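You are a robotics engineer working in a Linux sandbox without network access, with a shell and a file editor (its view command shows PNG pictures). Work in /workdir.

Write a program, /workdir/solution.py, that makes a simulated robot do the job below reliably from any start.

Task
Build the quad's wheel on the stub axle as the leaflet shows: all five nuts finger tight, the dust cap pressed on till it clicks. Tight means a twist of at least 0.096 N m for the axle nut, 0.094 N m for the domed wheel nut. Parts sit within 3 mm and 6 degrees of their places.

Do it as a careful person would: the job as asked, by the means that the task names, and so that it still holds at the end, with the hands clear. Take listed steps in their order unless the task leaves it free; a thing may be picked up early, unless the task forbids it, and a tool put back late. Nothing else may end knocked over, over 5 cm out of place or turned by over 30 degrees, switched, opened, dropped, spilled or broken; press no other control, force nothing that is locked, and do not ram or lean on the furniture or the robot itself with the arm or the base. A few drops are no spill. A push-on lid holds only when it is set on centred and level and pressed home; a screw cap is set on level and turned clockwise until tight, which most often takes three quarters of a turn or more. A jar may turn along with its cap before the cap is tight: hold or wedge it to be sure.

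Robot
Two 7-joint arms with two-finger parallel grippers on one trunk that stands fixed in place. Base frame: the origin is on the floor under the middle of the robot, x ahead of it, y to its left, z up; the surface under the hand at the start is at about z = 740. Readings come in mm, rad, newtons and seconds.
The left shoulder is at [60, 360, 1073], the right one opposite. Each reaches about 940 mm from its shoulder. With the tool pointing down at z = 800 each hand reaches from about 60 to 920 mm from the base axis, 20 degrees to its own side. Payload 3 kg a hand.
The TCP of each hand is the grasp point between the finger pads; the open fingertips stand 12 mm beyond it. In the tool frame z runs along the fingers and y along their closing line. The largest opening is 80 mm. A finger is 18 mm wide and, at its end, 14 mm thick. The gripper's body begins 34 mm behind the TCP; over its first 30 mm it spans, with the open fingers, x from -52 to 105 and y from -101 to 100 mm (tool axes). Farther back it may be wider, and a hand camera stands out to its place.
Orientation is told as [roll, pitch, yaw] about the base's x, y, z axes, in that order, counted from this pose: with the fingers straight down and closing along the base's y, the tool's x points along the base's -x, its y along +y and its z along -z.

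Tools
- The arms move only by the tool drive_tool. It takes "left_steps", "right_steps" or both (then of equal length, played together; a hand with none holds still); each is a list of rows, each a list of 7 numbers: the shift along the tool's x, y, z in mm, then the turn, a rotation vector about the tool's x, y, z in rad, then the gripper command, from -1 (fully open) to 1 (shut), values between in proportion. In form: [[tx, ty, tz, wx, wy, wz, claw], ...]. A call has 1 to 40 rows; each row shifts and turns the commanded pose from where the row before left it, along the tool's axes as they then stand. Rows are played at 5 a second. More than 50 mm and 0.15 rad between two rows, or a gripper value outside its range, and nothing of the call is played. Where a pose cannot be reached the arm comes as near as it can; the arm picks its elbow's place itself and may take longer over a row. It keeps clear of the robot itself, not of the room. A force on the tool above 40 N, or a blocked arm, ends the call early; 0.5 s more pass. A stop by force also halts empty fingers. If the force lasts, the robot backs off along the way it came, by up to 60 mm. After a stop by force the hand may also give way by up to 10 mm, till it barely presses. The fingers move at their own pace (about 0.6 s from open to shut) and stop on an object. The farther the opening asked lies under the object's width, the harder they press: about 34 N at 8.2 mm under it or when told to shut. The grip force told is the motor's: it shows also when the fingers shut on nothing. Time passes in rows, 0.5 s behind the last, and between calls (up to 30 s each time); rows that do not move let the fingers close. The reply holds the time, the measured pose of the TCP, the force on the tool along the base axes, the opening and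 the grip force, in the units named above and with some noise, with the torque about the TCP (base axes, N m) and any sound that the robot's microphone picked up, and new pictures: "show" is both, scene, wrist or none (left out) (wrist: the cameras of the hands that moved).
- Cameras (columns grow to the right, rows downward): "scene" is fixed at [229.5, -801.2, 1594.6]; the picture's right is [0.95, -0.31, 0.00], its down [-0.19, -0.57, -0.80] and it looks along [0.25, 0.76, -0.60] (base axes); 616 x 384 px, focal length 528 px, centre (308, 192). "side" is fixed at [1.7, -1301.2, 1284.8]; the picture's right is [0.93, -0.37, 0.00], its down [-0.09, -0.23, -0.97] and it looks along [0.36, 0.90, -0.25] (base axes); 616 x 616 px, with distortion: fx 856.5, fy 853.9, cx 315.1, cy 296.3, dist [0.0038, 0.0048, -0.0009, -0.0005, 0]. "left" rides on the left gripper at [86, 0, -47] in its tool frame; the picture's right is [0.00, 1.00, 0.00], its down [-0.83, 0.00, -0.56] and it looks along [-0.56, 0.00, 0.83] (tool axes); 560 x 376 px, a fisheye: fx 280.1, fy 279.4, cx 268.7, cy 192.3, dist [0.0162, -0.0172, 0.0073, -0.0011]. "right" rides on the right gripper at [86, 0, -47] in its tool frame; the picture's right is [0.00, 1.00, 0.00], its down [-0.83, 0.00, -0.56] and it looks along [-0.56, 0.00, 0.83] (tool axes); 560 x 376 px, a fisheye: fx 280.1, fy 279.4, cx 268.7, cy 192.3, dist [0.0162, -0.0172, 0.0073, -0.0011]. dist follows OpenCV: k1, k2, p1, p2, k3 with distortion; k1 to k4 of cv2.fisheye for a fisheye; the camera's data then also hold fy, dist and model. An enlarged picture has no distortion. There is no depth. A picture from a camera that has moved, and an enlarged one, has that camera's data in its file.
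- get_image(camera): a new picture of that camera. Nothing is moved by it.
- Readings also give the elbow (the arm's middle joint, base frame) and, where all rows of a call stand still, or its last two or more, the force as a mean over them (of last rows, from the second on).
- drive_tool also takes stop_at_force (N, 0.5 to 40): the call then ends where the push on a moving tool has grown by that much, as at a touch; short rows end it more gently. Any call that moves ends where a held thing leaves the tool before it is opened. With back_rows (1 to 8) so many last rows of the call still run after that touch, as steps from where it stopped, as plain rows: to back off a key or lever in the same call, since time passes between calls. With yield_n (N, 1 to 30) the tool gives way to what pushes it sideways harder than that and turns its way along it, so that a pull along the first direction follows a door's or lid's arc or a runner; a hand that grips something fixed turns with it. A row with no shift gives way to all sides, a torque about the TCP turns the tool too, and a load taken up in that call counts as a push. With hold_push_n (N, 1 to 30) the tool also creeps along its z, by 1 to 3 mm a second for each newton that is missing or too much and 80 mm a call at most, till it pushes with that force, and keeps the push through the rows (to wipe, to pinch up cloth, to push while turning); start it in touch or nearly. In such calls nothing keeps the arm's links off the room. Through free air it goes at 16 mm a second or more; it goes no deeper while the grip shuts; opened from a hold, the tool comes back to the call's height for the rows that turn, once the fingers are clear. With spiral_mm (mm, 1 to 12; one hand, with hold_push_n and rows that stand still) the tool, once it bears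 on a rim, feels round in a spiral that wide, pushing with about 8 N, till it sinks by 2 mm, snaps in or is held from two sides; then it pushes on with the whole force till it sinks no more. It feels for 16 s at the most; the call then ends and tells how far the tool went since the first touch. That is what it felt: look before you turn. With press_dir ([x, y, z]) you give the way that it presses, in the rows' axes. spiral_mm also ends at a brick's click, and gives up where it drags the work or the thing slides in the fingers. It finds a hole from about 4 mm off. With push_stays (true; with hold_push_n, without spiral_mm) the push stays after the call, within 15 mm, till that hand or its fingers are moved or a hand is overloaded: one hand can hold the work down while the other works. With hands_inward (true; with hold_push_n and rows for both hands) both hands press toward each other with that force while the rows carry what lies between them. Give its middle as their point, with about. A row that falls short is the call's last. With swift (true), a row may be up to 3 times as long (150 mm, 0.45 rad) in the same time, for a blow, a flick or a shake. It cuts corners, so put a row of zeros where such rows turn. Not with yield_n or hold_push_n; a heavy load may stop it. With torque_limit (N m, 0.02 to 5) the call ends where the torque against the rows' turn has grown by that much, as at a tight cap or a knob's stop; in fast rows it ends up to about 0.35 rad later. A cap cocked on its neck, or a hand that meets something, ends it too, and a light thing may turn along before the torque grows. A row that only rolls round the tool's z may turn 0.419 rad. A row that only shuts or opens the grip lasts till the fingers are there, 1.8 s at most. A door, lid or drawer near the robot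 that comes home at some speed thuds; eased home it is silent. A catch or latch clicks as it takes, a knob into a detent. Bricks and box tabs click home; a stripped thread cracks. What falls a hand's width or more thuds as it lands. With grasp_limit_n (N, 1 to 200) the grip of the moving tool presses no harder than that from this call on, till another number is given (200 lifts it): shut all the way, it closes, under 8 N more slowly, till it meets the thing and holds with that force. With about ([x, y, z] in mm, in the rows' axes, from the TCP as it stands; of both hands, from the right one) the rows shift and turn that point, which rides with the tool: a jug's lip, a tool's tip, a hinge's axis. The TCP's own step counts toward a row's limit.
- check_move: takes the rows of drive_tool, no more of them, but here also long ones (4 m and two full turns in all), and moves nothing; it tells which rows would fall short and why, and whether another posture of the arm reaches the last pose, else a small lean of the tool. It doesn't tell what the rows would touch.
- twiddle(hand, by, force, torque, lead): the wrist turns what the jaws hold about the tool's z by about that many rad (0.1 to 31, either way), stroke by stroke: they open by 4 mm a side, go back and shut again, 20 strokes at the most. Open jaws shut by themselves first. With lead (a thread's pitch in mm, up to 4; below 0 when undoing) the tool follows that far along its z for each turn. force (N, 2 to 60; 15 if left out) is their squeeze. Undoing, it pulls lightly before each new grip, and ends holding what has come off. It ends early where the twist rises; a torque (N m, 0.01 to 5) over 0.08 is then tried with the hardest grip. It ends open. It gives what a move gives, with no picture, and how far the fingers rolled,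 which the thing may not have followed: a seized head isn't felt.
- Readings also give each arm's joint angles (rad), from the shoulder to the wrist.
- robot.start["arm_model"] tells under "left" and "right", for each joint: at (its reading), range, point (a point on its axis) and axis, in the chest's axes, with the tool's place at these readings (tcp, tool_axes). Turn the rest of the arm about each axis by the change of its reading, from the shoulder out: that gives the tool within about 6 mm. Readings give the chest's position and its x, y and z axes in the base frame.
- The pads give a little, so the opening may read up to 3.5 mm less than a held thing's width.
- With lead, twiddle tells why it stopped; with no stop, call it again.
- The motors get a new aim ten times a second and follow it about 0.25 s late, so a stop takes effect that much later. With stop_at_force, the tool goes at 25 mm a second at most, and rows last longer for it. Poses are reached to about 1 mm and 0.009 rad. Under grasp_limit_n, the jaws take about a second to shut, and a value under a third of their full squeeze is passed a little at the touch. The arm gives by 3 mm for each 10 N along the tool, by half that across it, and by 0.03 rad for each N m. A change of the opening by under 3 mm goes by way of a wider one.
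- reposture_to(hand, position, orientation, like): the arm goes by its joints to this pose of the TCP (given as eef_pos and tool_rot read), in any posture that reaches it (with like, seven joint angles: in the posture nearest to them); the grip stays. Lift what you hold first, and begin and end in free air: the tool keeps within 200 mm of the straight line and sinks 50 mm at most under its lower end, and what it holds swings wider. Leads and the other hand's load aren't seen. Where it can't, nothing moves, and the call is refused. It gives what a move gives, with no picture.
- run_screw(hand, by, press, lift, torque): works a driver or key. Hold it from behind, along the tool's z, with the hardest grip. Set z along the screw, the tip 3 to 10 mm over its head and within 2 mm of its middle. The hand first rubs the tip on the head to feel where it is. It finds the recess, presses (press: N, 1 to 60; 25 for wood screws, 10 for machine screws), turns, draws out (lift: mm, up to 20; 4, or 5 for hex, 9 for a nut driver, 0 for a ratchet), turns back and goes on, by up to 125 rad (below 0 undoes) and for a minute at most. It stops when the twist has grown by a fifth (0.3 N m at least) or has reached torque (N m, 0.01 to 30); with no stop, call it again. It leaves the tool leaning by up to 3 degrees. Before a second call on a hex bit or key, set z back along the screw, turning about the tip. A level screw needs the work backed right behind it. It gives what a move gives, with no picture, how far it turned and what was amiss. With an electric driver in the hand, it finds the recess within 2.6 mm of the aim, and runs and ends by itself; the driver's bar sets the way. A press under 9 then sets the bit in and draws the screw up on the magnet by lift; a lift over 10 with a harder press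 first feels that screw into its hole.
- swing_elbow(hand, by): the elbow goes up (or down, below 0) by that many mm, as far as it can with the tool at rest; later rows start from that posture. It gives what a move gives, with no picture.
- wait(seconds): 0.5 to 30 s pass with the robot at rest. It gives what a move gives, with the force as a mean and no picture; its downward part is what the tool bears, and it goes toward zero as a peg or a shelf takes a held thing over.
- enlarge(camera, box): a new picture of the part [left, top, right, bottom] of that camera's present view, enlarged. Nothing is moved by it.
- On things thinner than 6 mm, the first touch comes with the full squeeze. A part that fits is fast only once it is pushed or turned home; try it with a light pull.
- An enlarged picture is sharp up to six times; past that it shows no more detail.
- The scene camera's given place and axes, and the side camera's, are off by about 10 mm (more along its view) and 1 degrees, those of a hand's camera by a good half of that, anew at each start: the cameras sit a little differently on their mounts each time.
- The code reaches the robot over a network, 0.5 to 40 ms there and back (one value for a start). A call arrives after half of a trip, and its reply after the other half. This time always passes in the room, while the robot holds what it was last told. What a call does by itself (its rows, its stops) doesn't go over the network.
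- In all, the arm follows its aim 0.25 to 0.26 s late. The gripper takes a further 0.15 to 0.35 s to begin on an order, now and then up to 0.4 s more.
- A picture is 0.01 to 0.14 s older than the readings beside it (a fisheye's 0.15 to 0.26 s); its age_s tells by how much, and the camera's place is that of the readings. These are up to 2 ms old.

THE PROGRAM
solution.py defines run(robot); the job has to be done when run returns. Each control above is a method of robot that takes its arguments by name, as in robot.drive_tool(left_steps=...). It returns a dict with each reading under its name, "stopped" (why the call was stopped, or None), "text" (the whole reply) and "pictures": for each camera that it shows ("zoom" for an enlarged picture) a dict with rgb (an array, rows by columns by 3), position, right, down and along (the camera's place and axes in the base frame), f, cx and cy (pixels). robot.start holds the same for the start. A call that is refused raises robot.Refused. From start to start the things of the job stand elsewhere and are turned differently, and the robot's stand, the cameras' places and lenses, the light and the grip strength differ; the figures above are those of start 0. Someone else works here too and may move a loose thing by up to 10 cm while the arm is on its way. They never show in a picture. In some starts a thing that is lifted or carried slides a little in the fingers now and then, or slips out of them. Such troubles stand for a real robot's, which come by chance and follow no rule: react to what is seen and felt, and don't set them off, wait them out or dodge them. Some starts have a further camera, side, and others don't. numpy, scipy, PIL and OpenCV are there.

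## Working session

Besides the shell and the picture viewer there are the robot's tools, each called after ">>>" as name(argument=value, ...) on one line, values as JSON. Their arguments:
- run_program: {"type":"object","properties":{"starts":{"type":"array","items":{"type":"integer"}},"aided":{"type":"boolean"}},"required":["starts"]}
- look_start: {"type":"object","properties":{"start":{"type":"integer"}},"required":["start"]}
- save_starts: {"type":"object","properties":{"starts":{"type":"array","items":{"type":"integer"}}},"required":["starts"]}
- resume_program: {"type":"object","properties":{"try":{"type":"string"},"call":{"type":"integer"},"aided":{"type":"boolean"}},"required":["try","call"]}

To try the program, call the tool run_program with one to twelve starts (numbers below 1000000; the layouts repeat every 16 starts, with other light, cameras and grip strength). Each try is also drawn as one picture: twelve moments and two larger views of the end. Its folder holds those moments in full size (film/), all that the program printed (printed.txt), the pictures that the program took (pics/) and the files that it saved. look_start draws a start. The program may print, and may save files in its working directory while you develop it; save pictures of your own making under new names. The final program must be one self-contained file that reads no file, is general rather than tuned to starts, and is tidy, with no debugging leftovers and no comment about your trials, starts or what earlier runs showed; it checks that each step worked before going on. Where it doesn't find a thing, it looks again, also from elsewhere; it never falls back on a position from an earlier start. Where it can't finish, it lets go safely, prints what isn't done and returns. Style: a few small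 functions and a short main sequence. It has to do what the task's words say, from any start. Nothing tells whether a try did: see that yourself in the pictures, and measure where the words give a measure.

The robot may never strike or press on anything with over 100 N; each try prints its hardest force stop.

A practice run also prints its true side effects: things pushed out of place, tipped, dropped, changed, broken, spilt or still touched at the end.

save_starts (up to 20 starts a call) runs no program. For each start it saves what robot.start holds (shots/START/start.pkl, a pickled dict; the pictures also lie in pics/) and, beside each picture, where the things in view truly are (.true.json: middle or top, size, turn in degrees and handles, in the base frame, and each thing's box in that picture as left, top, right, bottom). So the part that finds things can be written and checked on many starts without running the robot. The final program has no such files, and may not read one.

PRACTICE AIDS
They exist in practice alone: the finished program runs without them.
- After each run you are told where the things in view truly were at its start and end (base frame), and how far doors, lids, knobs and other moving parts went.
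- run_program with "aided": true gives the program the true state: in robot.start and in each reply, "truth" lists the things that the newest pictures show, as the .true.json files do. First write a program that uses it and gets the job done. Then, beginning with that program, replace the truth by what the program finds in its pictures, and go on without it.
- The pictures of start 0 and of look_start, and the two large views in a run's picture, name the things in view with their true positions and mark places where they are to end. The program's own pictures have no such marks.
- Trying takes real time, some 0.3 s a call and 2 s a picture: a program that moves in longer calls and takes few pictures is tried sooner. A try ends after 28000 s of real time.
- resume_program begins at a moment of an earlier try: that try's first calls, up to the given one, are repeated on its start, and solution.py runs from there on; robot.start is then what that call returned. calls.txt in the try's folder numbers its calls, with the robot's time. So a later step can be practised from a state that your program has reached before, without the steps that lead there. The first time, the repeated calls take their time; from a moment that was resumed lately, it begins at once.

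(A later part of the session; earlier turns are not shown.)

```bash
cd /workdir; cat src/f_work.py src/g_build.py
```

```text
# ---------------------------------------------------------------- finding, taking and moving parts

CRUISE, CARRY = 175, 105                        # above the table: an empty hand's TCP, a carried part's underside
TUCK = 0.35                                     # a clockwise roll swings the left elbow out, so it starts tucked in
TILES = [(110, 230), (110, 30), (110, -170), (110, -370), (-110, -370), (-110, -170), (-110, 30), (-110, 230)]
VIEWPOINTS = [(0, 0, 330), (-25, 40, 310), (25, -40, 350)]      # each new survey shifts its tiles and its distance
WALL_SIDE = 195                                 # how far left of the axle the camera may aim, to stay off the wall


def survey(bench):
    """Looks over the whole bench and lists the loose parts anew."""
    hand, views = bench.left, []
    if apart(bench.right.tcp, bench.right.home) > 20:
        park(bench, bench.right)
    *shift, distance = VIEWPOINTS[bench.surveys % len(VIEWPOINTS)]
    bench.surveys += 1
    hand.grip(80)
    hand.swing(bench.axle + 280 * UP, hand.bearing(bench.axle))
    middles = [bench.axle + [*np.add(tile, shift), 0] for tile in TILES]
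    for middle in sorted(middles, key=lambda place: apart(place, hand.shoulder) < 580):
        near = apart(middle, hand.shoulder) < 580
        for pose in [(0, -LENS_PITCH)] if near else [(-np.pi, LENS_PITCH), (-np.pi, 0.85)]:
            if hand.point_camera(np.minimum(middle, bench.axle + [999, WALL_SIDE, 0]), distance, *pose):
                break
        TAG[0] = "wide"; wide = hand.look(middle, 400); TAG[0] = "tile"  # dev
        views.append((wide, hand.look(middle, 165), middle))
    hand.swing(bench.axle + 280 * UP, hand.bearing(bench.axle), tuck=TUCK)
    bench.take_stock(views)
    bench.map_floor(views)
    say(bench, "survey: missing", [k.name for k in KINDS if bench.missing(k)])  # dev


def park(bench, hand):
    hand.rise(bench.axle[2] + CRUISE)
    hand.swing(hand.home, 0)


def approach(bench, grasp, above):
    """Takes the empty hand from on high to a pose over a grasp; it turns where there is room for that."""
    hand, high = grasp.hand, bench.axle[2] + CRUISE
    other = bench.right if hand is bench.left else bench.left
    if apart(other.tcp, other.home) > 20:
        park(bench, other)
    hand.rise(high)
    station, wrist = bench.axle + CRUISE * UP if hand is bench.left else hand.home, grasp.yaw - hand.bearing(grasp.tcp)
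    if apart(hand.tcp, station) > 80 and apart(hand.tcp, hand.home) > 20:
        hand.go(station, hand.yaw + hand.bearing(station) - hand.bearing(hand.tcp), rest=0)
    hand.swing(station, hand.bearing(station) + wrist, tuck=(TUCK + 0.15 * wrist) * (hand is bench.left))
    hand.go([*grasp.tcp[:2], high], grasp.yaw, grasp.lean, rest=0)
    hand.go(grasp.tcp + above * UP, grasp.yaw, grasp.lean, step=25, rest=3)


def close_on(kind, pose, grasp):
    """Lowers the open hand from just over a part and grips it."""
    hand = grasp.hand
    if hand.lower(grasp.tcp + UP, 5, grasp.lean):
        raise Trouble(f"the fingers met something on their way to the {kind.name}")
    hand.trim(grasp.tcp, grasp.yaw, grasp.lean)
    hand.grip(grasp.width + 12 if kind.inside else 0)
    if abs(hand.width - grasp.width) > 3.5:
        NOTES.append(f"width {hand.width}")  # dev
        hand.grip(opening(kind, grasp.width))
        raise Trouble(f"the fingers missed the {kind.name}")
    hand.load = Load(kind, (pose[:3] - hand.tcp) @ hand.R * [1, 0, 1], pose[3] - hand.yaw, hand.width, pose)


def take(bench, part, grasp):
    """Looks at the part from close by, grips it and lifts it."""
    hand, kind = grasp.hand, part.kind
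    hand.rise(bench.axle[2] + CRUISE)
    hand.grip(opening(kind, grasp.width))
    approach(bench, grasp, max(62 - kind.tips, 40))
    TAG[0] = "hover " + kind.name  # dev
    pose, share = fit([hand.look(part.pose[:3] + kind.height / 2 * UP, kind.radius + 12)], kind, part.pose, reach=2.5)
    say(bench, "hover", kind.name, hand.side, pose[:2], pose[:2] - part.pose[:2], round(share, 2), "gap", round(grasp.gap, 1), "lean", round(np.linalg.norm(grasp.lean), 2), truth_near(bench, pose))  # dev
    if share < 0.7:
        raise Trouble(f"the {kind.name} is no longer where it was seen")
    grasp = grasp.moved(part.pose, pose)
    hand.go([*grasp.tcp[:2], bench.axle[2] + TIP + max(kind.height + 6, 34)], grasp.yaw, grasp.lean, step=12, rest=0)
    close_on(kind, pose, grasp)
    bench.parts.remove(part)
    hand.rise(hand.tcp[2] + 10, step=6)
    hand.rise(hand.tcp[2] + CARRY - 10)


def held_pose(hand):
    return np.r_[hand.tcp + hand.R @ hand.load.offset, hand.yaw + hand.load.turn, 0, 0]


def carry(bench, hand, place, yaw, lean=(0, 0, 0)):
    """Brings the held part on high over a place; returns the TCP that puts its underside at that place."""
    tcp = place - attitude(yaw, lean) @ hand.load.offset
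    over = np.r_[tcp[:2], tcp[2] - place[2] + bench.axle[2] + CARRY]
    hand.rise(over[2] - 2)
    hand.go(over, hand.yaw + hand.bearing(tcp) - hand.bearing(hand.tcp), lean, step=30, rest=0)
    hand.go(over, yaw, lean, rest=2)
    return tcp


def release(hand):
    hand.grip(max(10.5, opening(hand.load.kind, hand.load.width + 1)))      # never so narrow as to clamp the axle


def set_down(bench, hand, pose):
    """Puts the held part on the table at a pose."""
    turn = pose[3] - held_pose(hand)[3]
    lean = rot(turn * UP) @ hand.lean
    tcp = carry(bench, hand, pose[:3], hand.yaw + turn, lean)
    hand.go(tcp + 18 * UP, lean=lean, step=20)
    hand.lower(tcp - 5 * UP, 4, lean, step=2)
    bench.parts.append(Part(hand.load.kind, np.r_[held_pose(hand)[:2], pose[2], held_pose(hand)[3:]]))
    release(hand)
    hand.rise(hand.tcp[2] + 30, step=12)


def ferry(bench, part):
    """Moves a part to where the left hand can take it upright; a neighbour that hems it in goes first."""
    def best_grasp(part, without):
        return max((bench.grasp(hand, part.kind, part.pose, bench.posts(without), LEANS)
                    for hand in (bench.left, bench.right)), key=lambda grasp: grasp.worth)

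    grasp = best_grasp(part, [part])
    if grasp.gap < 3:
        neighbours = [(other, best_grasp(other, [other])) for other in bench.parts
                      if other is not part and apart(other.pose, part.pose) < other.kind.radius + 110]
        part, grasp = max([(part, grasp)] + [choice for choice in neighbours if choice[1].gap > 3],
                          key=lambda choice: best_grasp(part, [part, choice[0]]).gap)
    if grasp.gap < 1:
        raise Trouble(f"no hand can get at the {part.kind.name}")
    spot = bench.free_spot(part, grasp)
    take(bench, part, grasp)
    set_down(bench, grasp.hand, spot)


def direct_grasp(bench, part, wheel=None):
    """The left hand's upright grasp on a part, beside that wheel; it has no gap where the part lies under it."""
    grasp = bench.grasp(bench.left, part.kind, part.pose, bench.posts([part], wheel))
    grasp.gap = min(grasp.gap, apart(part.pose, bench.axle) - (wheel or bench.wheel)[0] - part.kind.radius)
    return grasp


def fetch(bench, kind):
    """Ends with a part of this kind upright in the left hand."""
    for _ in range(4):
        choices = [(part, direct_grasp(bench, part)) for part in bench.parts if part.kind is kind]
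        if not choices:
            raise Trouble(f"no {kind.name} was found")
        part, grasp = max(choices, key=lambda choice: choice[1].gap)
        if grasp.gap > 4:
            return take(bench, part, grasp)
        ferry(bench, part)
    raise Trouble(f"the {kind.name} could not be brought within reach")


def clear_wheel_room(bench):
    """Moves aside the parts that the growing wheel would cover or hem in."""
    for part in list(bench.parts):
        wheel = bench.wheel_by(part.kind)
        if part in bench.parts and apart(part.pose, bench.axle) < 220 and direct_grasp(bench, part, wheel).gap < 4:
            ferry(bench, part)


def free_hands(bench):
    """After trouble: what a hand still holds goes back to its place and the hands go up. Tells whether one did."""
    put_back = False
    for hand in (bench.left, bench.right):
        if hand.load and hand.load.origin[2] < bench.axle[2] + 15:
            with suppress(Trouble):
                if not hand.move(hand.tcp + 12 * UP, lean=hand.lean, step=3, stop_at_force=12):
                    set_down(bench, hand, hand.load.origin)
                    put_back = True
        if hand.load:
            release(hand)
        hand.rise(bench.axle[2] + CRUISE, step=15)
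    return put_back

# ---------------------------------------------------------------- building the wheel

ENTRY = 89                                      # a part's underside just over the axle's tip
STROKE = 5 * np.pi / 3                          # five flats of a nut: nearly all that the wrist can roll
TIGHT = 0.24                                    # N m; well over what is asked, for the readings are noisy
HUB_TOP = replace(HUB, edges=HUB.edges[1:])     # what still shows of the hub under the rims
ASIDE = [radius * heading(2.4 * k) for k, radius in enumerate(0.45 * np.sqrt(np.arange(22)))]


@dataclass
class Step:
    """A part to be fitted. Heights are above the table."""
    kind: Kind
    seat: float                                 # its underside when it is home
    depth: float                                # its underside when the hand has taken it as far as it can
    lowest: float = 0                           # how low the fingertips may go there
    stud: int = None
    wheel: tuple = None                         # what stands on the plate afterwards


STEPS = [Step(COLLAR, 20, 42), Step(BEARING, 28, 42), Step(TUBE, 38, 38), Step(HUB, 28, 28, wheel=WITH_HUB),
         Step(BEARING, 58, 68.5, 74.2), Step(AXLE_NUT, 68.5, 78, 74.2), Step(LOWER_RIM, 43, 61, wheel=WITH_RIM),
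         Step(TYRE, 36, 36, wheel=WITH_TYRE), Step(UPPER_RIM, 65, 65),
         *(Step(DOMED_NUT, 68, 75, 88, stud) for stud in (0, 2, 1, 3)), Step(CAP, 69, 69)]
NUTS = (AXLE_NUT, DOMED_NUT)


def target(bench, step):
    """Where on the table's plane the step's part belongs."""
    if bench.hub is None or step.kind is AXLE_NUT:
        return bench.axle
    return np.r_[(bench.hub if step.stud is None else studs(bench.hub)[step.stud])[:2], bench.axle[2]]


def easy_yaw(hand, place):
    """A yaw near the present one that leaves the wrist room to turn either way."""
    return np.clip(hand.yaw - hand.bearing(hand.tcp), -2.4, 0.9) + hand.bearing(place)


def look_at_wheel(bench, place, radius, turn):
    """Two pictures of a place on the wheel, from either side."""
    hand, views = bench.left, []
    hand.rise(bench.axle[2] + 135, step=15)
    yaw = easy_yaw(hand, bench.axle) + turn
    for side in (-1, 1):
        hand.go(bench.axle + 150 * UP + attitude(yaw) @ [-25, 55 * side, 0], yaw, rest=3)
        views.append(hand.look(place, radius))
        views[-1].axle = bench.axle
    return views


def track_hub(bench, views):
    """Notes the hub's pose, for it has play and turns freely; tells whether the pictures show it."""
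    pose, share = best_fit(views, HUB_TOP, bench.axle + 28 * UP, free=(0, 1, 2, 3))
    say(bench, "  hub", pose[:3] - bench.axle, round(np.degrees(pose[3])), round(share, 2))  # dev
    if share > 0.5:
        bench.hub = np.r_[pose[:3], nearest(pose[3], bench.hub[3], np.pi / 2), 0, 0]
    return share > 0.5


def find_on_wheel(bench, step):
    """The pose of the step's part on the wheel: on its seat or, by a second look from elsewhere, caught higher up."""
    kind = step.kind
    for turn, top in ((0, step.seat), (-0.8, AXLE_TIP)):
        middle, half = (step.seat + top + kind.height) / 2, min(kind.radius, 63) + 12 + (top - step.seat) / 2
        TAG[0] = "wheel " + kind.name  # dev
        views = look_at_wheel(bench, bench.axle + middle * UP, half if bench.hub is None else max(half, 55), turn)
        if bench.hub is None or track_hub(bench, views):
            pose, share = max((best_fit(views, kind, target(bench, step) + z * UP, free=(0, 1, 2, 3))
                               for z in np.arange(step.seat, top + 1, 3)), key=lambda found: found[1])
            say(bench, "inspect", kind.name, pose[:3] - target(bench, step) - step.seat * UP, round(share, 2), truth_near(bench, pose, 5)[-2:])  # dev
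            if share > 0.52 and apart(pose, target(bench, step)) < 3:
                return pose
    raise Trouble(f"the {kind.name} is not to be seen on the wheel")


def is_home(bench, step, pose):
    return abs(pose[2] - bench.axle[2] - step.seat) < 2.5


def work_yaw(bench, step, turn):
    """The hand's yaw on the wheel, for a part that is turned by `turn` in the hand."""
    hand, place = bench.left, target(bench, step)
    if step.kind in NUTS:
        return hand.bearing(place) + 1.85
    if bench.hub is None:
        return easy_yaw(hand, place)
    return nearest(bench.hub[3] - (turn if step.kind.period else np.pi / 4), easy_yaw(hand, place), np.pi / 2)


def bring(bench, step):
    """Fetches the step's part and holds it just over its place."""
    hand, kind = bench.left, step.kind
    fetch(bench, kind)
    tcp = carry(bench, hand, target(bench, step) + ENTRY * UP, work_yaw(bench, step, hand.load.turn))
    held = held_pose(hand)
    TAG[0] = "held " + kind.name  # dev
    pose, share = fit([hand.look(held[:3] + kind.height / 2 * UP, min(kind.radius, 70) + 12)], kind, held)
    say(bench, "held", kind.name, (pose[:3] - held[:3]) @ hand.R, round(pose[3] - held[3], 2), round(share, 2), "w", hand.width, held[:3] - [0, 0, 740], truth_held(bench, kind, held))  # dev
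    if share < 0.55 or apart(pose, held) > 2.2:
        raise Trouble(f"the {kind.name} has slid in the fingers")
    hand.go(tcp, step=10)


def take_on_wheel(bench, step, pose):
    """Grips a part where it is caught on the wheel."""
    hand, kind = bench.left, step.kind
    tips = max(pose[2] + kind.tips, bench.axle[2] + step.lowest + 0.5)
    yaw = work_yaw(bench, step, 0)
    if kind.period:
        yaw = nearest(pose[3] + kind.period / 2, yaw - kind.period / 2, kind.period)
    hand.grip(kind.width + 6.5 if kind in NUTS else opening(kind, kind.width))
    hand.go([*pose[:2], bench.axle[2] + 125 + TIP], yaw)
    close_on(kind, pose, Grasp(hand, np.r_[pose[:2], tips + TIP], yaw, np.zeros(3), kind.width))


def sink(bench, step):
    """Lowers the held part to its depth. Where it catches on an edge, it is lifted and tried a little aside."""
    hand = bench.left
    end = target(bench, step) + step.depth * UP - attitude(hand.yaw) @ hand.load.offset
    aim, edge, tries = end, np.inf, 0
    while hand.lower(aim - UP, 3.5, step=1) and hand.tcp[2] > end[2] + 2.2:
        say(bench, "  peck", hand.tcp - end, hand.force)  # dev
        if hand.tcp[2] < edge - 2.5:
            end, edge, tries = aim, hand.tcp[2], 0
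        if tries == len(ASIDE):
            raise Trouble(f"the {step.kind.name} did not go down")
        aim, tries = end + ASIDE[tries], tries + 1
        hand.move([*aim[:2], hand.tcp[2] + 2], rest=0)
    say(bench, "sunk", held_pose(hand)[:3] - target(bench, step) - step.depth * UP, hand.force)  # dev


def let_go(bench, step):
    """Releases the part; the hub, and the bearing in it, are first centred on the axle."""
    hand = bench.left
    if step.kind in (HUB, BEARING) and bench.hub is not None:
        hand.trim(np.r_[(bench.axle - hand.R @ hand.load.offset)[:2], hand.tcp[2]], within=0.4)
    release(hand)


def catch_thread(bench, step):
    """Turns the held nut on its thread till a light pull shows that it has caught."""
    hand, first = bench.left, bench.left.yaw
    for _ in range(3):
        sink(bench, step)
        hand.roll(work_yaw(bench, step, 0) - STROKE, hold_push_n=3, torque_limit=0.1)
        say(bench, "first", round(held_pose(hand)[2] - bench.axle[2], 1), round(hand.yaw - first, 2), hand.force, CALLS[-1][-1][:100])  # dev
        if hand.move(hand.tcp + 4 * UP, step=1, stop_at_force=3):
            return
        hand.roll(first)
    raise Trouble(f"the {step.kind.name} did not catch its thread")


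def regrip(hand, kind, tcp, yaw, squeeze, within):
    hand.grip(kind.width + 6.5)
    hand.roll(yaw)
    hand.trim(tcp, yaw, within=within)
    hand.grip(kind.width - squeeze)
    if abs(hand.width - kind.width) > 3:
        NOTES.append(f"width {hand.width}")  # dev
        hand.grip(kind.width + 6.5)
        raise Trouble(f"the fingers missed the {kind.name}")


def tighten(hand, kind):
    """Turns on in small steps till the wrist feels the twist of a tight nut; tells whether it came."""
    T = []  # dev
    for _ in range(24):
        hand.drive([[0, 0, 0, 0, 0, 0.03], [0] * 6])
        T.append(hand.twist)  # dev
        if hand.twist > TIGHT or hand.width < kind.width - 1.8:
            break
    NOTES.append(f"   twists {T} w {hand.width} z {hand.tcp[2] - 752:.1f} F {hand.force}")  # dev
    return hand.twist > TIGHT


def run_down(bench, step):
    """Turns a started nut down in strokes with a light grip, and then tight with a hard one."""
    hand, kind, place = bench.left, step.kind, target(bench, step)
    first, tips = work_yaw(bench, step, 0), hand.tcp[2] - TIP - bench.axle[2]
    for _ in range(14):
        tips = max(tips - 1.4, step.lowest + 0.7)
        tcp = place + (tips + TIP) * UP
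        regrip(hand, kind, tcp, first, 3, 0.9)
        stopped = hand.roll(first - STROKE, torque_limit=0.07)
        say(bench, "  stroke", hand.tcp - tcp, round(tips, 1), round(hand.yaw - first, 2), hand.width, hand.twist, hand.force, CALLS[-1][-1][:50])  # dev
        if stopped:
            regrip(hand, kind, tcp - 0.7 * UP, nearest(hand.yaw, first - 2, np.pi / 3), kind.width, 0.45)
            if tighten(hand, kind):
                return hand.grip(kind.width + 6.5)
    hand.grip(kind.width + 6.5)
    raise Trouble(f"the {kind.name} did not come tight")


def press_home(bench, step):
    """Presses on the cap with shut fingers till it has clicked."""
    hand, top = bench.left, target(bench, step) + (step.seat + CAP.height + TIP) * UP
    hand.rise(top[2] + 12, step=12)
    hand.grip(0)
    for force in (22, 32):
        hand.go(top + 7 * UP, step=15)
        hand.move(top - 16 * UP, step=1.2, stop_at_force=force)
        say(bench, "press", hand.tcp - top, hand.force, CALLS[-1][-1][:60], hand.heard)  # dev
        hand.rise(top[2] + 20, step=12)
        if "snap" in hand.heard or "click" in hand.heard:
            return hand.grip(45)
    raise Trouble("the dust cap did not click")


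def fit_part(bench, step, again):
    """Fits one part. After trouble it may be on the wheel already, where it fell or was left."""
    hand, kind = bench.left, step.kind
    pose = find_on_wheel(bench, step) if again and bench.missing(kind) else None
    if pose is None or kind in NUTS or not is_home(bench, step, pose):
        bring(bench, step) if pose is None else take_on_wheel(bench, step, pose)
        hand.heard = ""
        if kind in NUTS:
            catch_thread(bench, step)
            run_down(bench, step)
        else:
            sink(bench, step)
            let_go(bench, step)
    if kind is CAP:
        press_home(bench, step)
    if not is_home(bench, step, find_on_wheel(bench, step)):
        raise Trouble(f"the {kind.name} is caught above its seat")


def attempt(bench, action):
    """Carries out an action; after trouble it frees the hands, takes stock and tries again."""
    for tries in range(TRIES):
        try:
            return action(tries > 0)
        except Trouble as trouble:
            say(bench, "TROUBLE", trouble, CALLS[-1][-1][:150], bench.left.tcp)  # dev
            if tries == TRIES - 1:
                raise
            if not free_hands(bench):
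                survey(bench)


TRIES = 5


def prepare(robot):
    """Calibrates both wrist cameras on the plate and takes stock of the bench."""
    left, right = Hand(robot, "left"), Hand(robot, "right")
    right.swing(right.home, 0)
    TAG[0] = "cal"  # dev
    bench = Bench(left, right, locate_plate(left))
    park(bench, left)
    TAG[0] = "calR"  # dev
    calibrate(right, look_at_plate(right, bench.plate), bench.plate)
    park(bench, right)
    while bench.surveys < 2 and any(bench.missing(kind) for kind in KINDS):
        survey(bench)
    return bench


def build(bench, steps):
    for step in steps:
        if step.kind is HUB:
            attempt(bench, lambda again: clear_wheel_room(bench))
            bench.hub = np.r_[bench.axle, 0, 0, 0]
        attempt(bench, lambda again: fit_part(bench, step, again))
        bench.due[step.kind] -= 1
        bench.wheel = step.wheel or bench.wheel


def run(robot):
    bench = prepare(robot)
    try:
        build(bench, STEPS)
    except Trouble as trouble:
        print(f"Stopped: {trouble}. Not fitted:", ", ".join(f"{n} {kind.name}" for kind, n in bench.due.items() if n))
        free_hands(bench)
    park(bench, bench.left)
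```

```bash
cd /workdir; cat src/c_plate.py src/d_parts.py
```

```text
# ---------------------------------------------------------------- the axle's plate, and calibration on it

TABLE = 740.0                                   # the table's height, roughly
SCREW_TOP, AXLE_TIP = 13.3, 84.3                # above the table: the plate's screw heads, the axle's tip
CALIBRATION_POSES = [                           # distance, turn from the arm's bearing, lean outward
    (220, 1.4, 0.3), (230, 0.7, -0.45), (400, 0.5, 0.2), (215, 0, 0), (380, 0, 0.25), (400, -0.5, 0.2),
    (230, -1.5, -0.3), (300, -2.2, 0.2), (220, -3.1, 0.5)]


def level_grid(middle, half, step):
    """Points of a level square round `middle`; rows run along x."""
    offsets = np.arange(-half, half + step / 2, step)
    x, y = np.meshgrid(offsets, offsets, indexing="ij")
    return middle + np.stack([x, y, 0 * x], -1)


def find_plate(hand, table):
    """Roughly where the blue square plate is: x, y, the table's height and its turn."""
    for x, y in ((620, 250), (520, 100), (720, 100), (520, 350)):
        middle = np.array([x, y, table + 12.0])
        hand.point_camera(middle, 340, 0, -0.4)
        grid = level_grid(middle, 300, 2)
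        view = hand.look(middle, 400)
        red, green, blue = np.moveaxis(view.sample(view.log, grid), -1, 0)
        mask = ndimage.binary_opening((blue > green + 0.08) & (blue > red + 0.15), iterations=2)
        blobs, count = ndimage.label(ndimage.binary_fill_holes(mask))
        for blob in range(1, count + 1):
            centre, sides, turn = cv2.minAreaRect(grid[blobs == blob][:, :2].astype(np.float32))
            if 98 < min(sides) and max(sides) < 124 and 4 * np.sum(blobs == blob) > 0.6 * np.prod(sides):
                return np.array([*centre, table, np.radians(turn)])
    raise Trouble("the axle's plate was not found")


def plate_screws(plate):
    corners = [heading(plate[3] + np.pi / 4 + k * np.pi / 2) for k in range(4)]
    return plate[:3] + SCREW_TOP * UP + 44 * np.sqrt(2) * np.array(corners)


def screw_pixel(view, screw, turn, search):
    """Where the picture shows the cross of a screw head near `screw`, and how well it matches."""
    step = 0.2
    along, across, _ = np.moveaxis(abs(level_grid(np.zeros(3), 3, step) @ rot(turn * UP)), -1, 0)
    slots = (np.minimum(along, across) < 0.5) & (np.maximum(along, across) < 2.6)
    cross = cv2.GaussianBlur(1 - slots.astype(np.float32), (0, 0), 1.2)
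    patch = view.sample(view.rgb, level_grid(screw, search + 3, step)).astype(np.float32).sum(2)
    match = cv2.matchTemplate(patch, cross, cv2.TM_CCOEFF_NORMED)
    i, j = np.add(np.unravel_index(match[1:-1, 1:-1].argmax(), match[1:-1, 1:-1].shape), 1)
    peak = np.array([i + summit(*match[i - 1:i + 2, j]), j + summit(*match[i, j - 1:j + 2])])
    return view.project(screw + [*(peak * step - search), 0]), match[i, j]


def summit(before, top, after):
    """The offset of a parabola's peak from the middle one of three samples."""
    return np.clip(0.5 * (before - after) / (before - 2 * top + after - 1e-9), -1, 1)


def table_shade(views):
    pixels = np.log(np.vstack([view.soft[::8, ::8].reshape(-1, 3) for view in views]) + 5)
    return np.median(pixels[2 * pixels[:, 1] > pixels[:, 0] + pixels[:, 2] + 0.2], 0)


def look_at_plate(hand, plate):
    """Pictures of the plate from many sides."""
    middle = plate[:3] + 30 * UP
    views = [hand.look(middle, 95) for pose in CALIBRATION_POSES if hand.point_camera(middle, *pose)]
    hand.table_shade = table_shade(views)
    return views


def calibrate(hand, views, plate, free=()):
    """Fits the camera's mounting error and the plate's `free` numbers to its screws; returns the plate's place."""
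    start, free = np.r_[hand.error, plate], [*range(8), *(8 + i for i in free)]
    spread, fitted = np.array([6, 6, 6, 9, 9, 9, 2, 2, 10, 10, 10, 0.1])[free], start.copy()

    def misses(change):
        fitted[free] = start[free] + change * spread
        screws = plate_screws(fitted[8:])
        for view in views:
            view.error = fitted[:8]
        return np.concatenate([view.project(screws[k]) - pixel for view, k, pixel in seen] + [0.4 * change])

    change, seen = np.zeros(len(free)), []
    for search in (20, 8, 3):
        found = [(view, k, *screw_pixel(view, screw, fitted[11], search))
                 for view in views for k, screw in enumerate(plate_screws(fitted[8:]))]
        seen = [(view, k, pixel) for view, k, pixel, match in found if match > 0.55]
        change = least_squares(misses, change, loss="cauchy", f_scale=search / 4).x
    close = np.sum(abs(misses(change)[:-len(free)]) < 1.5) / 2
    NOTES.append(f"CAL {hand.side} {fitted} {len(views)} {len(seen)} {close} {misses(change)[:-12].std():.2f}")  # dev
    if close < 7:
        raise Trouble(f"the {hand.side} camera could not be calibrated")
    hand.error = fitted[:8]
    return fitted[8:]


def feel_table(hand, plate):
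    """The table's height, from a touch on the axle's tip."""
    tip = plate[:3] + (AXLE_TIP + TIP) * UP
    hand.grip(0)
    hand.swing(tip + 70 * UP, hand.bearing(tip))
    hand.go(tip + 7 * UP, step=20)
    if not hand.lower(tip - 7 * UP, 3, step=0.7):
        raise Trouble("the axle was not felt where it was seen")
    height = hand.tcp[2] - TIP - AXLE_TIP
    NOTES.append(f"TOUCH {height:.2f} {hand.force}")  # dev
    hand.rise(tip[2] + 80)
    return height


def locate_plate(hand):
    """The plate's place and turn; the hand's camera is calibrated on the way."""
    plate = find_plate(hand, TABLE)
    views = look_at_plate(hand, plate)
    plate = calibrate(hand, views, plate, free=(0, 1, 2, 3))
    plate[2] = feel_table(hand, plate)
    return calibrate(hand, views, plate, free=(0, 1, 3))


# ---------------------------------------------------------------- the parts and how they look

STUD_CIRCLE = 33.0


def ring(radius, z, count=40, at=(0, 0), facing=0):
    """Edge points as rows of place, tangent and the side from which they show (zero: from all sides)."""
    angle = np.linspace(0, 2 * np.pi, count, endpoint=False)
    cos, sin, zero = np.cos(angle), np.sin(angle), 0 * angle
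    return np.stack([at[0] + radius * cos, at[1] + radius * sin, zero + z, -sin, cos, zero,
                     facing * cos, facing * sin, zero], 1)


def four_rings(radius, z):
    return np.vstack([ring(radius, z, 16, STUD_CIRCLE * heading(k * np.pi / 2)) for k in range(4)])


def hexagon(across, z, facing=0):
    flats = np.repeat(ring(across / 2, z, 6, facing=facing), 7, axis=0)
    flats[:, :3] += flats[:, 3:6] * np.tile(np.linspace(-0.24, 0.24, 7) * across, 6)[:, None]
    return flats


@dataclass(eq=False)
class Kind:
    name: str
    count: int
    radius: float
    height: float
    edges: list
    colour: tuple                               # its name, and the radius and height where it shows
    width: float                                # the opening at which the fingers meet it
    tips: float                                 # the fingertips above its underside when it is held
    period: float = 0.0                         # the turn after which it looks the same (0: round)
    inside: bool = False                        # held by spreading the fingers in its bore


COLLAR = Kind("brass collar", 1, 11, 8, [ring(11, 7.4), ring(6.4, 7.4), ring(11, 0.1, facing=1)],
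              ("brass", 8.7, 8), 22, 1.5)
BEARING = Kind("wheel bearing", 2, 16, 10,
               [ring(13.45, 9.75), ring(8.9, 9.75), ring(15.9, 9.7), ring(15.8, 0.2, facing=1)],
               ("red", 11.2, 9.8), 32, 5)
TUBE = Kind("distance tube", 1, 9, 20, [ring(8.95, 19.6), ring(6.45, 19.6), ring(8.9, 0.3, facing=1)],
            ("steel", 7.7, 20), 18, 6)
HUB = Kind("wheel hub", 1, 43, 53, [ring(42.7, 35, 60), ring(16.3, 44.5), ring(20.8, 44.5), four_rings(3, 53.1)],
           ("steel", 39, 35), 42, 36.5, np.pi / 2)
AXLE_NUT = Kind("axle nut", 1, 10.5, 10, [hexagon(17, 10), ring(5.33, 10), ring(10.45, 1.8, facing=1)],
                ("steel", 7, 10), 17, 5.5, np.pi / 3)
LOWER_RIM = Kind("lower rim half", 1, 64, 22,
                 [ring(21.45, 22.2), ring(50.8, 20.7, facing=1), four_rings(4.65, 22.2), ring(63.8, 0.2, facing=1)],
                 ("red", 43, 22), 14, 17.5, np.pi / 2, True)
TYRE = Kind("tyre", 1, 109, 58, [ring(51.7, 45.4, 80), ring(51.7, 11.4, 80, facing=-1)],
            ("black", 80, 56), 75, 33, 0, True)
UPPER_RIM = Kind("upper rim half", 1, 64, 22, [ring(64, 22, 60), ring(49.45, 22), ring(21.2, 1), four_rings(4.5, 1.5)],
                 ("red", 57, 22), 68, 6, np.pi / 2, True)
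DOMED_NUT = Kind("domed nut", 4, 7.5, 28, [ring(3, 28, 24), hexagon(13, 22, 1), hexagon(13, 0, 1)],
                 ("steel", 2, 28), 13, 16, np.pi / 3)
CAP = Kind("dust cap", 1, 16, 26, [ring(15.9, 21), ring(15.9, 0.3, facing=1)],
           ("black", 13, 24), 32, 12)
KINDS = [TYRE, LOWER_RIM, UPPER_RIM, HUB, BEARING, CAP, COLLAR, AXLE_NUT, TUBE, DOMED_NUT]


def placed(edges, pose):
    """Places, tangents and facings of edge points; a pose is the underside's middle, the turn and two tilts."""
    R = rot([pose[4], pose[5], 0]) @ rot(pose[3] * UP)
    return pose[:3] + edges[:, :3] @ R.T, edges[:, 3:6] @ R.T, edges[:, 6:] @ R.T


def showing(view, edges, pose):
    """Those edge points that face the camera and are not behind a finger or the axle."""
    places, _, facings = placed(edges, pose)
    rays = view.pose()[0] - places
    rays /= np.linalg.norm(rays, axis=1)[:, None]
    faces = (np.sum(facings * rays, 1) > 0.15) | ~facings.any(1)
    sight = places[:, None] + np.arange(0, 60.0)[:, None] * rays[:, None]
    x, y, z = np.moveaxis((sight - view.tcp) @ view.R, -1, 0)
    depth = abs(y) - view.width / 2
    hidden = (abs(x) < 10) & (z < TIP + 1) & (depth > -0.5) & (depth < 15 + 0.6 * np.clip(-z - 5, 0, 20))
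    if view.axle is not None:
        x, y, z = np.moveaxis(sight - view.axle, -1, 0)
        hidden |= (np.hypot(x, y) < 5.2) & (z < AXLE_TIP)
    return edges[faces & ~hidden.any(1)]


def nearby_edges(view, places, tangents, reach):
    """For each point the strongest edge within `reach` pixels: its pixel, its normal, and whether there is one."""
    pixels = view.project(places)
    normals = (view.project(places + 0.1 * tangents) - pixels)[:, ::-1] * (1, -1)
    normals /= np.linalg.norm(normals, axis=1)[:, None] + 1e-12
    offsets = np.arange(-reach - 1, reach + 1.01, 0.5)
    line = np.clip(pixels[:, None] + offsets[:, None] * normals[:, None], -9, 9999).astype(np.float32)
    profile = cv2.remap(view.log, line[..., 0], line[..., 1], cv2.INTER_LINEAR, borderMode=cv2.BORDER_REPLICATE)
    slope = np.linalg.norm(profile[:, 2:] - profile[:, :-2], axis=2)
    best, row = slope[:, 1:-1].argmax(1) + 1, np.arange(len(pixels))
    before, top, after = slope[row, best - 1], slope[row, best], slope[row, best + 1]
    found = (top >= np.maximum(before, after)) & (top > 0.03) & view.holds(places)
    return pixels + (offsets[best + 1] + 0.5 * summit(before, top, after))[:, None] * normals, normals, found


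def edge_misses(view, kind, pose, free, reach):
    """Pixels from the part's edges to the picture's, their slopes by the `free` numbers, and the edges sought."""
    edges = showing(view, np.vstack(kind.edges), pose)
    span = max(1.5, round(reach * view.f / np.linalg.norm(pose[:3] - view.pose()[0])))
    if len(edges) < 10:
        return np.zeros(0), np.zeros((0, len(free))), 10
    pixels, normals, found = nearby_edges(view, *placed(edges, pose)[:2], span)
    now, *nudged = [np.sum((view.project(placed(edges, pose + nudge)[0]) - pixels) * normals, 1)[found] / span
                    for nudge in [0, *1e-3 * np.eye(6)[free]]]
    return now, (nudged - now).T * 1e3, len(edges)


def fit(views, kind, pose, free=(0, 1, 3), reach=2.0):
    """Adjusts the `free` numbers of a pose to the pictures' edges; returns it with the share of edges found."""
    pose, free = np.array(pose, float), [i for i in free if i != 3 or kind.period]
    for span in (reach, reach / 2, 0.6, 0.4, 0.3):
        misses, slopes, sought = zip(*(edge_misses(view, kind, pose, free, span) for view in views))
        misses, slopes, change = np.concatenate(misses), np.vstack(slopes), np.zeros(len(free))
        for _ in range(8):
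            weighted = slopes.T / (1 + (4 * (misses + slopes @ change)) ** 2)
            change = -np.linalg.solve(weighted @ slopes + 0.003 * np.eye(len(free)), weighted @ misses)
        pose[free] += change
    return pose, len(misses) / sum(sought)


def colours(view, points):
    """For each colour, at which of a two-dimensional array of points the picture shows it."""
    shade = np.log(view.sample(view.soft, points) + 5) - view.table_shade
    red, green, blue = np.moveaxis(shade, -1, 0)
    bright = shade.mean(-1)
    found = dict(table=np.linalg.norm(shade - bright[..., None], axis=-1) < 0.085, red=red - green > 0.6,
                 brass=(green - blue > 0.2) & (red - green < 0.6) & (red > green),
                 tape=(green - blue > 0.35) & (red - green < 0.5))
    found["black"] = (bright < -0.45) & ~(found["table"] | found["red"] | found["brass"])
    found["steel"] = ~(found["red"] | found["brass"])
    return {name: where & view.holds(points) for name, where in found.items()}


def stands_on_table(view, kind, place):
    """Whether the part's colour shows at a place, with bare table round it."""
    colour, radius, z = kind.colour
    around = colours(view, place + ring(kind.radius + 10, 0)[None, :, :3])
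    return (colours(view, place + ring(radius, z)[None, :, :3])[colour].mean() > 0.55
            and np.mean(around["table"] | around["tape"]) > 0.3)


def likely_places(view, kind, middle, half):
    """Places near `middle`, best first, where the picture's edges run like the part's rings; with scores."""
    rings = [e for e in kind.edges if np.ptp(np.hypot(*e[:, :2].T)) < 2 and e[0, 2] > kind.height / 2]
    step = max(0.8, kind.radius / 50)
    size = int(kind.radius / step) + 2
    x, y, _ = np.moveaxis(level_grid(np.zeros(3), size * step, step), -1, 0)
    grid, score = level_grid(middle, half + size * step, step), 0
    for edges in rings:
        flat = view.sample(view.log, grid + edges[0, 2] * UP)
        field = np.sum((cv2.Scharr(flat, -1, 0, 1) + 1j * cv2.Scharr(flat, -1, 1, 0)) ** 2, 2) / 32 ** 2
        band = np.exp(-((np.hypot(x, y) - np.hypot(*edges[:, :2].T).mean()) / step) ** 2)
        kernel = band / band.sum() * np.exp(-2j * np.arctan2(y, x))
        score = score + signal.fftconvolve(field / (abs(field) + 0.04 ** 2), kernel, "same").real / len(rings)
    peaks = (score == ndimage.maximum_filter(score, 7)) & (score > 0.25) & (abs(grid - middle).max(2) <= half)
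    order = np.argsort(-score[peaks])
    return grid[peaks][order], score[peaks][order]


def best_fit(views, kind, place, **options):
    """The best level fit near a place, over all turns of the part."""
    turns = np.arange(0, kind.period, 2.5 / min(kind.radius, STUD_CIRCLE)) if kind.period else [0]
    return max((fit(views, kind, [*place, turn, 0, 0], **options) for turn in turns), key=lambda found: found[1])


def sightings(view, kind, middle, half):
    """Poses and scores of what looks like this kind of part, standing on the table within `half` of `middle`."""
    found = []
    for place, score in zip(*likely_places(view, kind, middle, half)):
        if all(apart(place, pose) > kind.radius / 2 for pose, _ in found) and stands_on_table(view, kind, place):
            pose, share = best_fit([view], kind, place, reach=1.5)
            found.append((pose, (score + 2 * share) / 3))
            if len(found) > 2 * kind.count + 2:
                break
    return found
```

```bash
cd /workdir; cat src/e_bench.py my/dev.py; cat my/nt.sh; ls runs; ls runs/025*; nproc
```

```text
# ---------------------------------------------------------------- the bench: what lies where, and where a hand fits

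CELL = 3.0                                      # the grain of the bench's map
BARE_AXLE, WITH_HUB, WITH_RIM, WITH_TYRE = (14, 84), (43, 84), (64, 84), (109, 95)     # radius and height
LEANS = (0, 0.12, -0.12, 0.25, -0.25, 0.38, -0.38, 0.5, -0.5, 0.6, -0.6)


@dataclass(eq=False)
class Part:
    kind: Kind
    pose: np.ndarray


@dataclass
class Load:
    """A part in a hand."""
    kind: Kind
    offset: np.ndarray                          # its underside's middle, in tool axes
    turn: float                                 # its turn less the hand's
    width: float
    origin: np.ndarray                          # its pose before it was taken


@dataclass
class Grasp:
    hand: Hand
    tcp: np.ndarray
    yaw: float
    lean: np.ndarray
    width: float                                # the opening at which the fingers meet the part
    gap: float = 0.0                            # to the nearest thing in the way
    worth: float = 0.0

    def moved(self, pose, to):
        """The same grasp on the part at another pose."""
        turn = rot((to[3] - pose[3]) * UP)
        return Grasp(self.hand, to[:3] + turn @ (self.tcp - pose[:3]), self.yaw + to[3] - pose[3],
                     turn @ self.lean, self.width)


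def opening(kind, width):
    """How far the fingers are open on their way to a part."""
    return max(0, width - 14) if kind.inside else width + 12


@lru_cache
def hand_outline(*widths):
    """Points on the gripper's body, the camera, the wrist and the fingers at these openings, in tool axes."""
    def block(xs, ys, zs):
        return [(x, y, z) for x in xs for y in ys for z in zs]

    def pair(*ys):
        return [side * (width / 2 + y) for y in ys for side in (-1, 1) for width in widths]

    palm = np.linspace(-101, 101, 21)
    body = (block((-19, 19), palm, (-34,)) + block((-28, 28), palm[::4], (-110,))
            + block((-52, -30), (-17, 0, 17), (-47, -84)) + block((96,), (-13, 13), (-49,))
            + block((77, 110), (-13, 13), (-66,)) + [*ring(46, -113, 12)[:, :3], *ring(60, -200, 12)[:, :3]])
    fingers = (block((-9, 0, 9), pair(0, 7, 14), (TIP, 4, -5)) + block((-10, 10), pair(10, 21), (-15,))
               + block((-10, 10), pair(27), (-25,)))
    return np.array(body), np.array(fingers)


def studs(pose):
    return [pose[:3] + STUD_CIRCLE * heading(pose[3] + k * np.pi / 2) for k in range(4)]


class Bench:
    def __init__(self, left, right, plate):
        self.left, self.right, self.plate, self.axle = left, right, plate, plate[:3]
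        self.due = {kind: kind.count for kind in KINDS}     # how many are still to be fitted
        self.parts = []                                     # the loose ones
        self.wheel, self.hub = BARE_AXLE, None              # what stands on the plate, and the hub's pose there
        self.surveys = 0
        self.grid = level_grid(self.axle + [30, -90, 0], 540, CELL)

    def missing(self, kind):
        return self.due[kind] - sum(part.kind is kind for part in self.parts)

    def take_stock(self, views):
        """Lists the loose parts that the views show, the best matches first; bare steel is the least telling."""
        found = [(score + 0.1 * (kind.colour[0] != "steel"), Part(kind, pose))
                 for kind in KINDS if self.due[kind] for wide, tile, middle in views
                 for pose, score in sightings(wide if kind.radius > 40 else tile, kind, middle, 135) if score > 0.66]
        self.parts = []
        for score, part in sorted(found, key=lambda match: -match[0]):
            kind, pose = part.kind, part.pose
            on_plate = abs((pose[:3] - self.axle) @ rot(self.plate[3] * UP)).max() < 54 + kind.radius / 2
            taken = any(apart(pose, other.pose) < kind.radius + other.kind.radius - 4 for other in self.parts)
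            if self.missing(kind) and not (on_plate or taken or apart(pose, self.axle) < self.wheel[0]):
                self.parts.append(part)

    def map_floor(self, views):
        """Notes how far each spot is from low and from tall foreign things, and from the bare table's end."""
        bare = np.zeros(self.grid.shape[:2], bool)
        for wide, _, _ in views:
            seen = colours(wide, self.grid)
            bare |= seen["table"] | ndimage.binary_dilation(ndimage.binary_opening(seen["tape"], np.ones((17, 1))))
        for place, radius in [(self.axle, max(76, self.wheel[0]))] + [(p.pose, p.kind.radius) for p in self.parts]:
            bare |= np.linalg.norm(self.grid[..., :2] - place[:2], axis=2) < radius + 8
        bare = areas(ndimage.binary_opening(~ndimage.binary_opening(~bare, np.ones((3, 3))), np.ones((4, 4)))) > 8000
        things = ~bare & ~((np.cumsum(bare, 0) == 0) & (bare.sum(0) > 30))      # before the table is free air
        tall = areas(things) > 1200
        self.from_tall, self.from_low, self.from_edge = (
            ndimage.distance_transform_edt(~where, CELL) for where in (tall, things & ~tall, ~bare))

    def lookup(self, distances, points):
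        cells = (points[..., :2] - self.grid[0, 0, :2]) / CELL
        return ndimage.map_coordinates(distances, np.moveaxis(cells, -1, 0), order=1, mode="nearest")

    def posts(self, without=(), wheel=None):
        """The known things as upright cylinders: x, y, radius, height."""
        posts = [(*self.axle[:2], *(wheel or self.wheel)), (*self.axle[:2], 60, 13)]
        posts += [(*screw[:2], 14, 14) for screw in plate_screws(self.plate)]
        return posts + [(*p.pose[:2], p.kind.radius, p.kind.height) for p in self.parts if p not in without]

    def gaps(self, points, posts):
        """How far points are from everything but the table top."""
        x, y, radius, top = np.array(posts).T
        z = points[..., 2] - self.axle[2]
        level = np.hypot(points[..., :1] - x, points[..., 1:2] - y) - radius
        return np.min([np.maximum(level, z[..., None] - top).min(-1),
                       self.lookup(self.from_tall, points) + np.maximum(0, z - 140),
                       np.maximum(self.lookup(self.from_low, points), z - 25)], 0)

    def room(self, grasp, kind, posts):
        """The hand's least distance from anything in this grasp; none if it is out of reach."""
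        if not grasp.hand.reaches(grasp.tcp, grasp.yaw, grasp.lean):
            return -np.inf
        R = attitude(grasp.yaw, grasp.lean)
        body, fingers = (grasp.tcp + points @ R.T for points in hand_outline(opening(kind, grasp.width), grasp.width))
        return min(self.gaps(np.vstack([body, fingers]), posts).min(), body[:, 2].min() - self.axle[2] - 5)

    def grasp(self, hand, kind, pose, posts, leans=(0,)):
        """The roomiest way for this hand to take a part at a pose, leaning and turning as little as it can."""
        bearing, choices = hand.bearing(pose), []
        for yaw in nearest(pose[3], bearing, np.pi / 36) + np.arange(-40, 41) * np.pi / 36:
            squared = kind.period and kind is not LOWER_RIM     # fingers on the flats, or between the studs
            askew = abs(nearest(yaw - pose[3] - kind.period / 2, 0, kind.period)) if squared else 0
            for tilt in leans if askew < 0.28 else ():
                by_studs = kind is HUB and tilt != 0            # the boss is too low for leaning fingers
                ahead = np.clip(11 * tilt, -5, 5) - by_studs * np.sign(tilt) * STUD_CIRCLE / np.sqrt(2)
                low = min(kind.tips, max(3, kind.height - (14 if kind.inside else 8))) if tilt else kind.tips
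                tips, lean = pose[:3] + ahead * heading(yaw) + (low + 9 * abs(np.sin(tilt))) * UP, lean_to(yaw, tilt)
                tcp = tips - TIP * attitude(yaw, lean)[:, 2]
                grasp = Grasp(hand, tcp, yaw, lean, 54.7 if by_studs else kind.width)
                grasp.gap = self.room(grasp, kind, posts)
                effort = abs(tilt) * (8 + 15 * abs(np.sin(yaw - bearing))) + 0.6 * abs(yaw - bearing + 0.3 * hand.sign)
                grasp.worth = 4 * min(grasp.gap, 5) + min(grasp.gap, 12) - effort - 15 * askew
                choices.append(grasp)
        return max(choices, key=lambda choice: choice.worth)

    def wheel_by(self, kind):
        """The most that can stand on the plate when it is this kind's turn."""
        late = kind in (UPPER_RIM, DOMED_NUT, CAP)
        return max(self.wheel, WITH_TYRE if late else WITH_RIM if kind is TYRE else WITH_HUB)

    def free_spot(self, part, grasp):
        """A pose where this grasp can set the part down, and the left hand take it upright when its turn comes."""
        kind, spots = part.kind, self.grid[::3, ::3].reshape(-1, 3)
        posts = self.posts([part], self.wheel_by(kind))
        clear = np.minimum(self.gaps(spots, posts), self.lookup(self.from_edge, spots) - 15) - kind.radius
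        worth = np.minimum(clear, 15 if kind.inside else 45) - 0.03 * np.linalg.norm(spots - part.pose[:3], axis=1)
        for spot in spots[clear > 5][np.argsort(-worth[clear > 5])]:
            turn = grasp.hand.bearing(spot) - grasp.hand.bearing(part.pose)
            pose = np.r_[spot, part.pose[3] + turn, 0, 0]
            if (self.left.reaches(spot + kind.tips * UP, spare=25) and apart(spot, part.pose) > 40
                    and self.room(grasp.moved(part.pose, pose), kind, self.posts([part])) > 6
                    and self.grasp(self.left, kind, pose, posts).gap > 9):
                return pose
        raise Trouble(f"there is no free spot for the {kind.name}")


def areas(mask):
    """For each cell of a map, the area of the patch that it belongs to."""
    patches, _ = ndimage.label(mask)
    return np.bincount(patches.ravel())[patches] * mask * CELL ** 2


# ---- dev only
import pickle
np.set_printoptions(precision=2,suppress=True,linewidth=170)
LOG=[]; CALLS=[]; TAG=[""]; TRUTH={}
_look=Hand.look
class _Spy:
    def __init__(s,robot): s.r=robot; s.start=robot.start; s.t=0; s.last=robot.start; s.Refused=robot.Refused; s.truth=[]
    def __getattr__(s,k):
        f=getattr(s.r,k)
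        def g(**a):
            s.last=f(**a); s.t=s.last.get("t",s.t)
            if k=="enlarge": s.truth=s.last.get("truth") or []
            else:
                ex=" | ".join(l for l in s.last["text"].split("\n") if l and not l.startswith(("left_","right_","t:","chest","left joints","right joints")))
                CALLS.append((k,{x:(y if "steps" not in x else (len(y),np.sum(y,0).round(2).tolist())) for x,y in a.items()},TAG[0],{x:y for x,y in s.last.items() if x not in ("pictures","text")},ex))
            return s.last
        return g
def look(self,place,radius):
    v=_look(self,place,radius); r=self.robot.last; pic=dict(r["pictures"]["zoom"]); pic["jpg"]=cv2.imencode(".png",pic.pop("rgb"))[1]
    LOG.append(dict(tag=TAG[0],pic=pic,tcp=self.tcp,width=self.width,error=self.error.copy(),place=np.array(place),truth=r.get("truth"),t=self.robot.t,side=self.side,shade=self.table_shade,load=self.load and (self.load.kind.name,self.load.offset,self.load.turn)))
    return v
Hand.look=look
NOTES=[]
def say(bench,*a):
    NOTES.append(" ".join(str(x) for x in (round(bench.left.robot.t),)+a))
def truth_near(bench,pose,r=12):
    return [(t["name"][-8:],t["centre"][:2],t["foot_top_z"][0]-740,t["yaw"],t["tilt"]) for t in bench.left.robot.truth if apart(t["centre"],pose)<r]
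def dump():
    pickle.dump(LOG,open("log.pkl","wb")); pickle.dump(CALLS,open("calls.pkl","wb")); open("notes.txt","w").write("\n".join(NOTES)+"\n")
_run=run
def run(robot):
    robot=_Spy(robot)
    try: _run(robot)
    finally: dump(); print("t",robot.t)
def truth_held(bench,kind,pose):
    return [(t["centre"][:2],t["foot_top_z"][0]-740,t["tilt"]) for t in bench.left.robot.truth if apart(t["centre"],pose)<12 and t["foot_top_z"][0]>820]
grep -v "  peck\|  stroke\|^CAL\|^TOUCH\|  hub \|twists" runs/$1/notes.txt | sed -e 's/  */ /g' -e 's/stopped in row [0-9]* (left hand)://' -e 's/; the commanded pose[a-z A-Z,'"'"']*//' | cut -c1-${2:-150}
002_start0
003_start0
004_start0
005_start0
006_start0
007_start0
008_start0
009_start0
010_start0
011_start0
011_start2
011_start3
012_start0
012_start1
012_start10
012_start12
012_start13
012_start14
012_start3
012_start6
012_start8
012_start9
013_start1
013_start12
013_start6
013_start9
014_start0
014_start13
014_start14
014_start8
015_start1
015_start6
015_start8
015_start9
016_start1
016_start12
016_start14
016_start6
017_start0
018_start0
019_start0
020_start0
021_start0
022_start13
022_start2
022_start3
022_start8
023_start13
023_start2
023_start3
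023_start8
024_start1
024_start12
024_start6
024_start9
025_start1
025_start12
025_start3
025_start8
runs/025_start1:
calls.pkl
calls.txt
film
film.png
log.pkl
notes.txt
pics
printed.txt
solution.py

runs/025_start12:
calls.pkl
calls.txt
film
film.png
log.pkl
notes.txt
pics
printed.txt
solution.py

runs/025_start3:
calls.pkl
calls.txt
film
film.png
log.pkl
notes.txt
pics
printed.txt
solution.py

runs/025_start8:
calls.pkl
calls.txt
film
film.png
log.pkl
notes.txt
pics
printed.txt
solution.py
2
```

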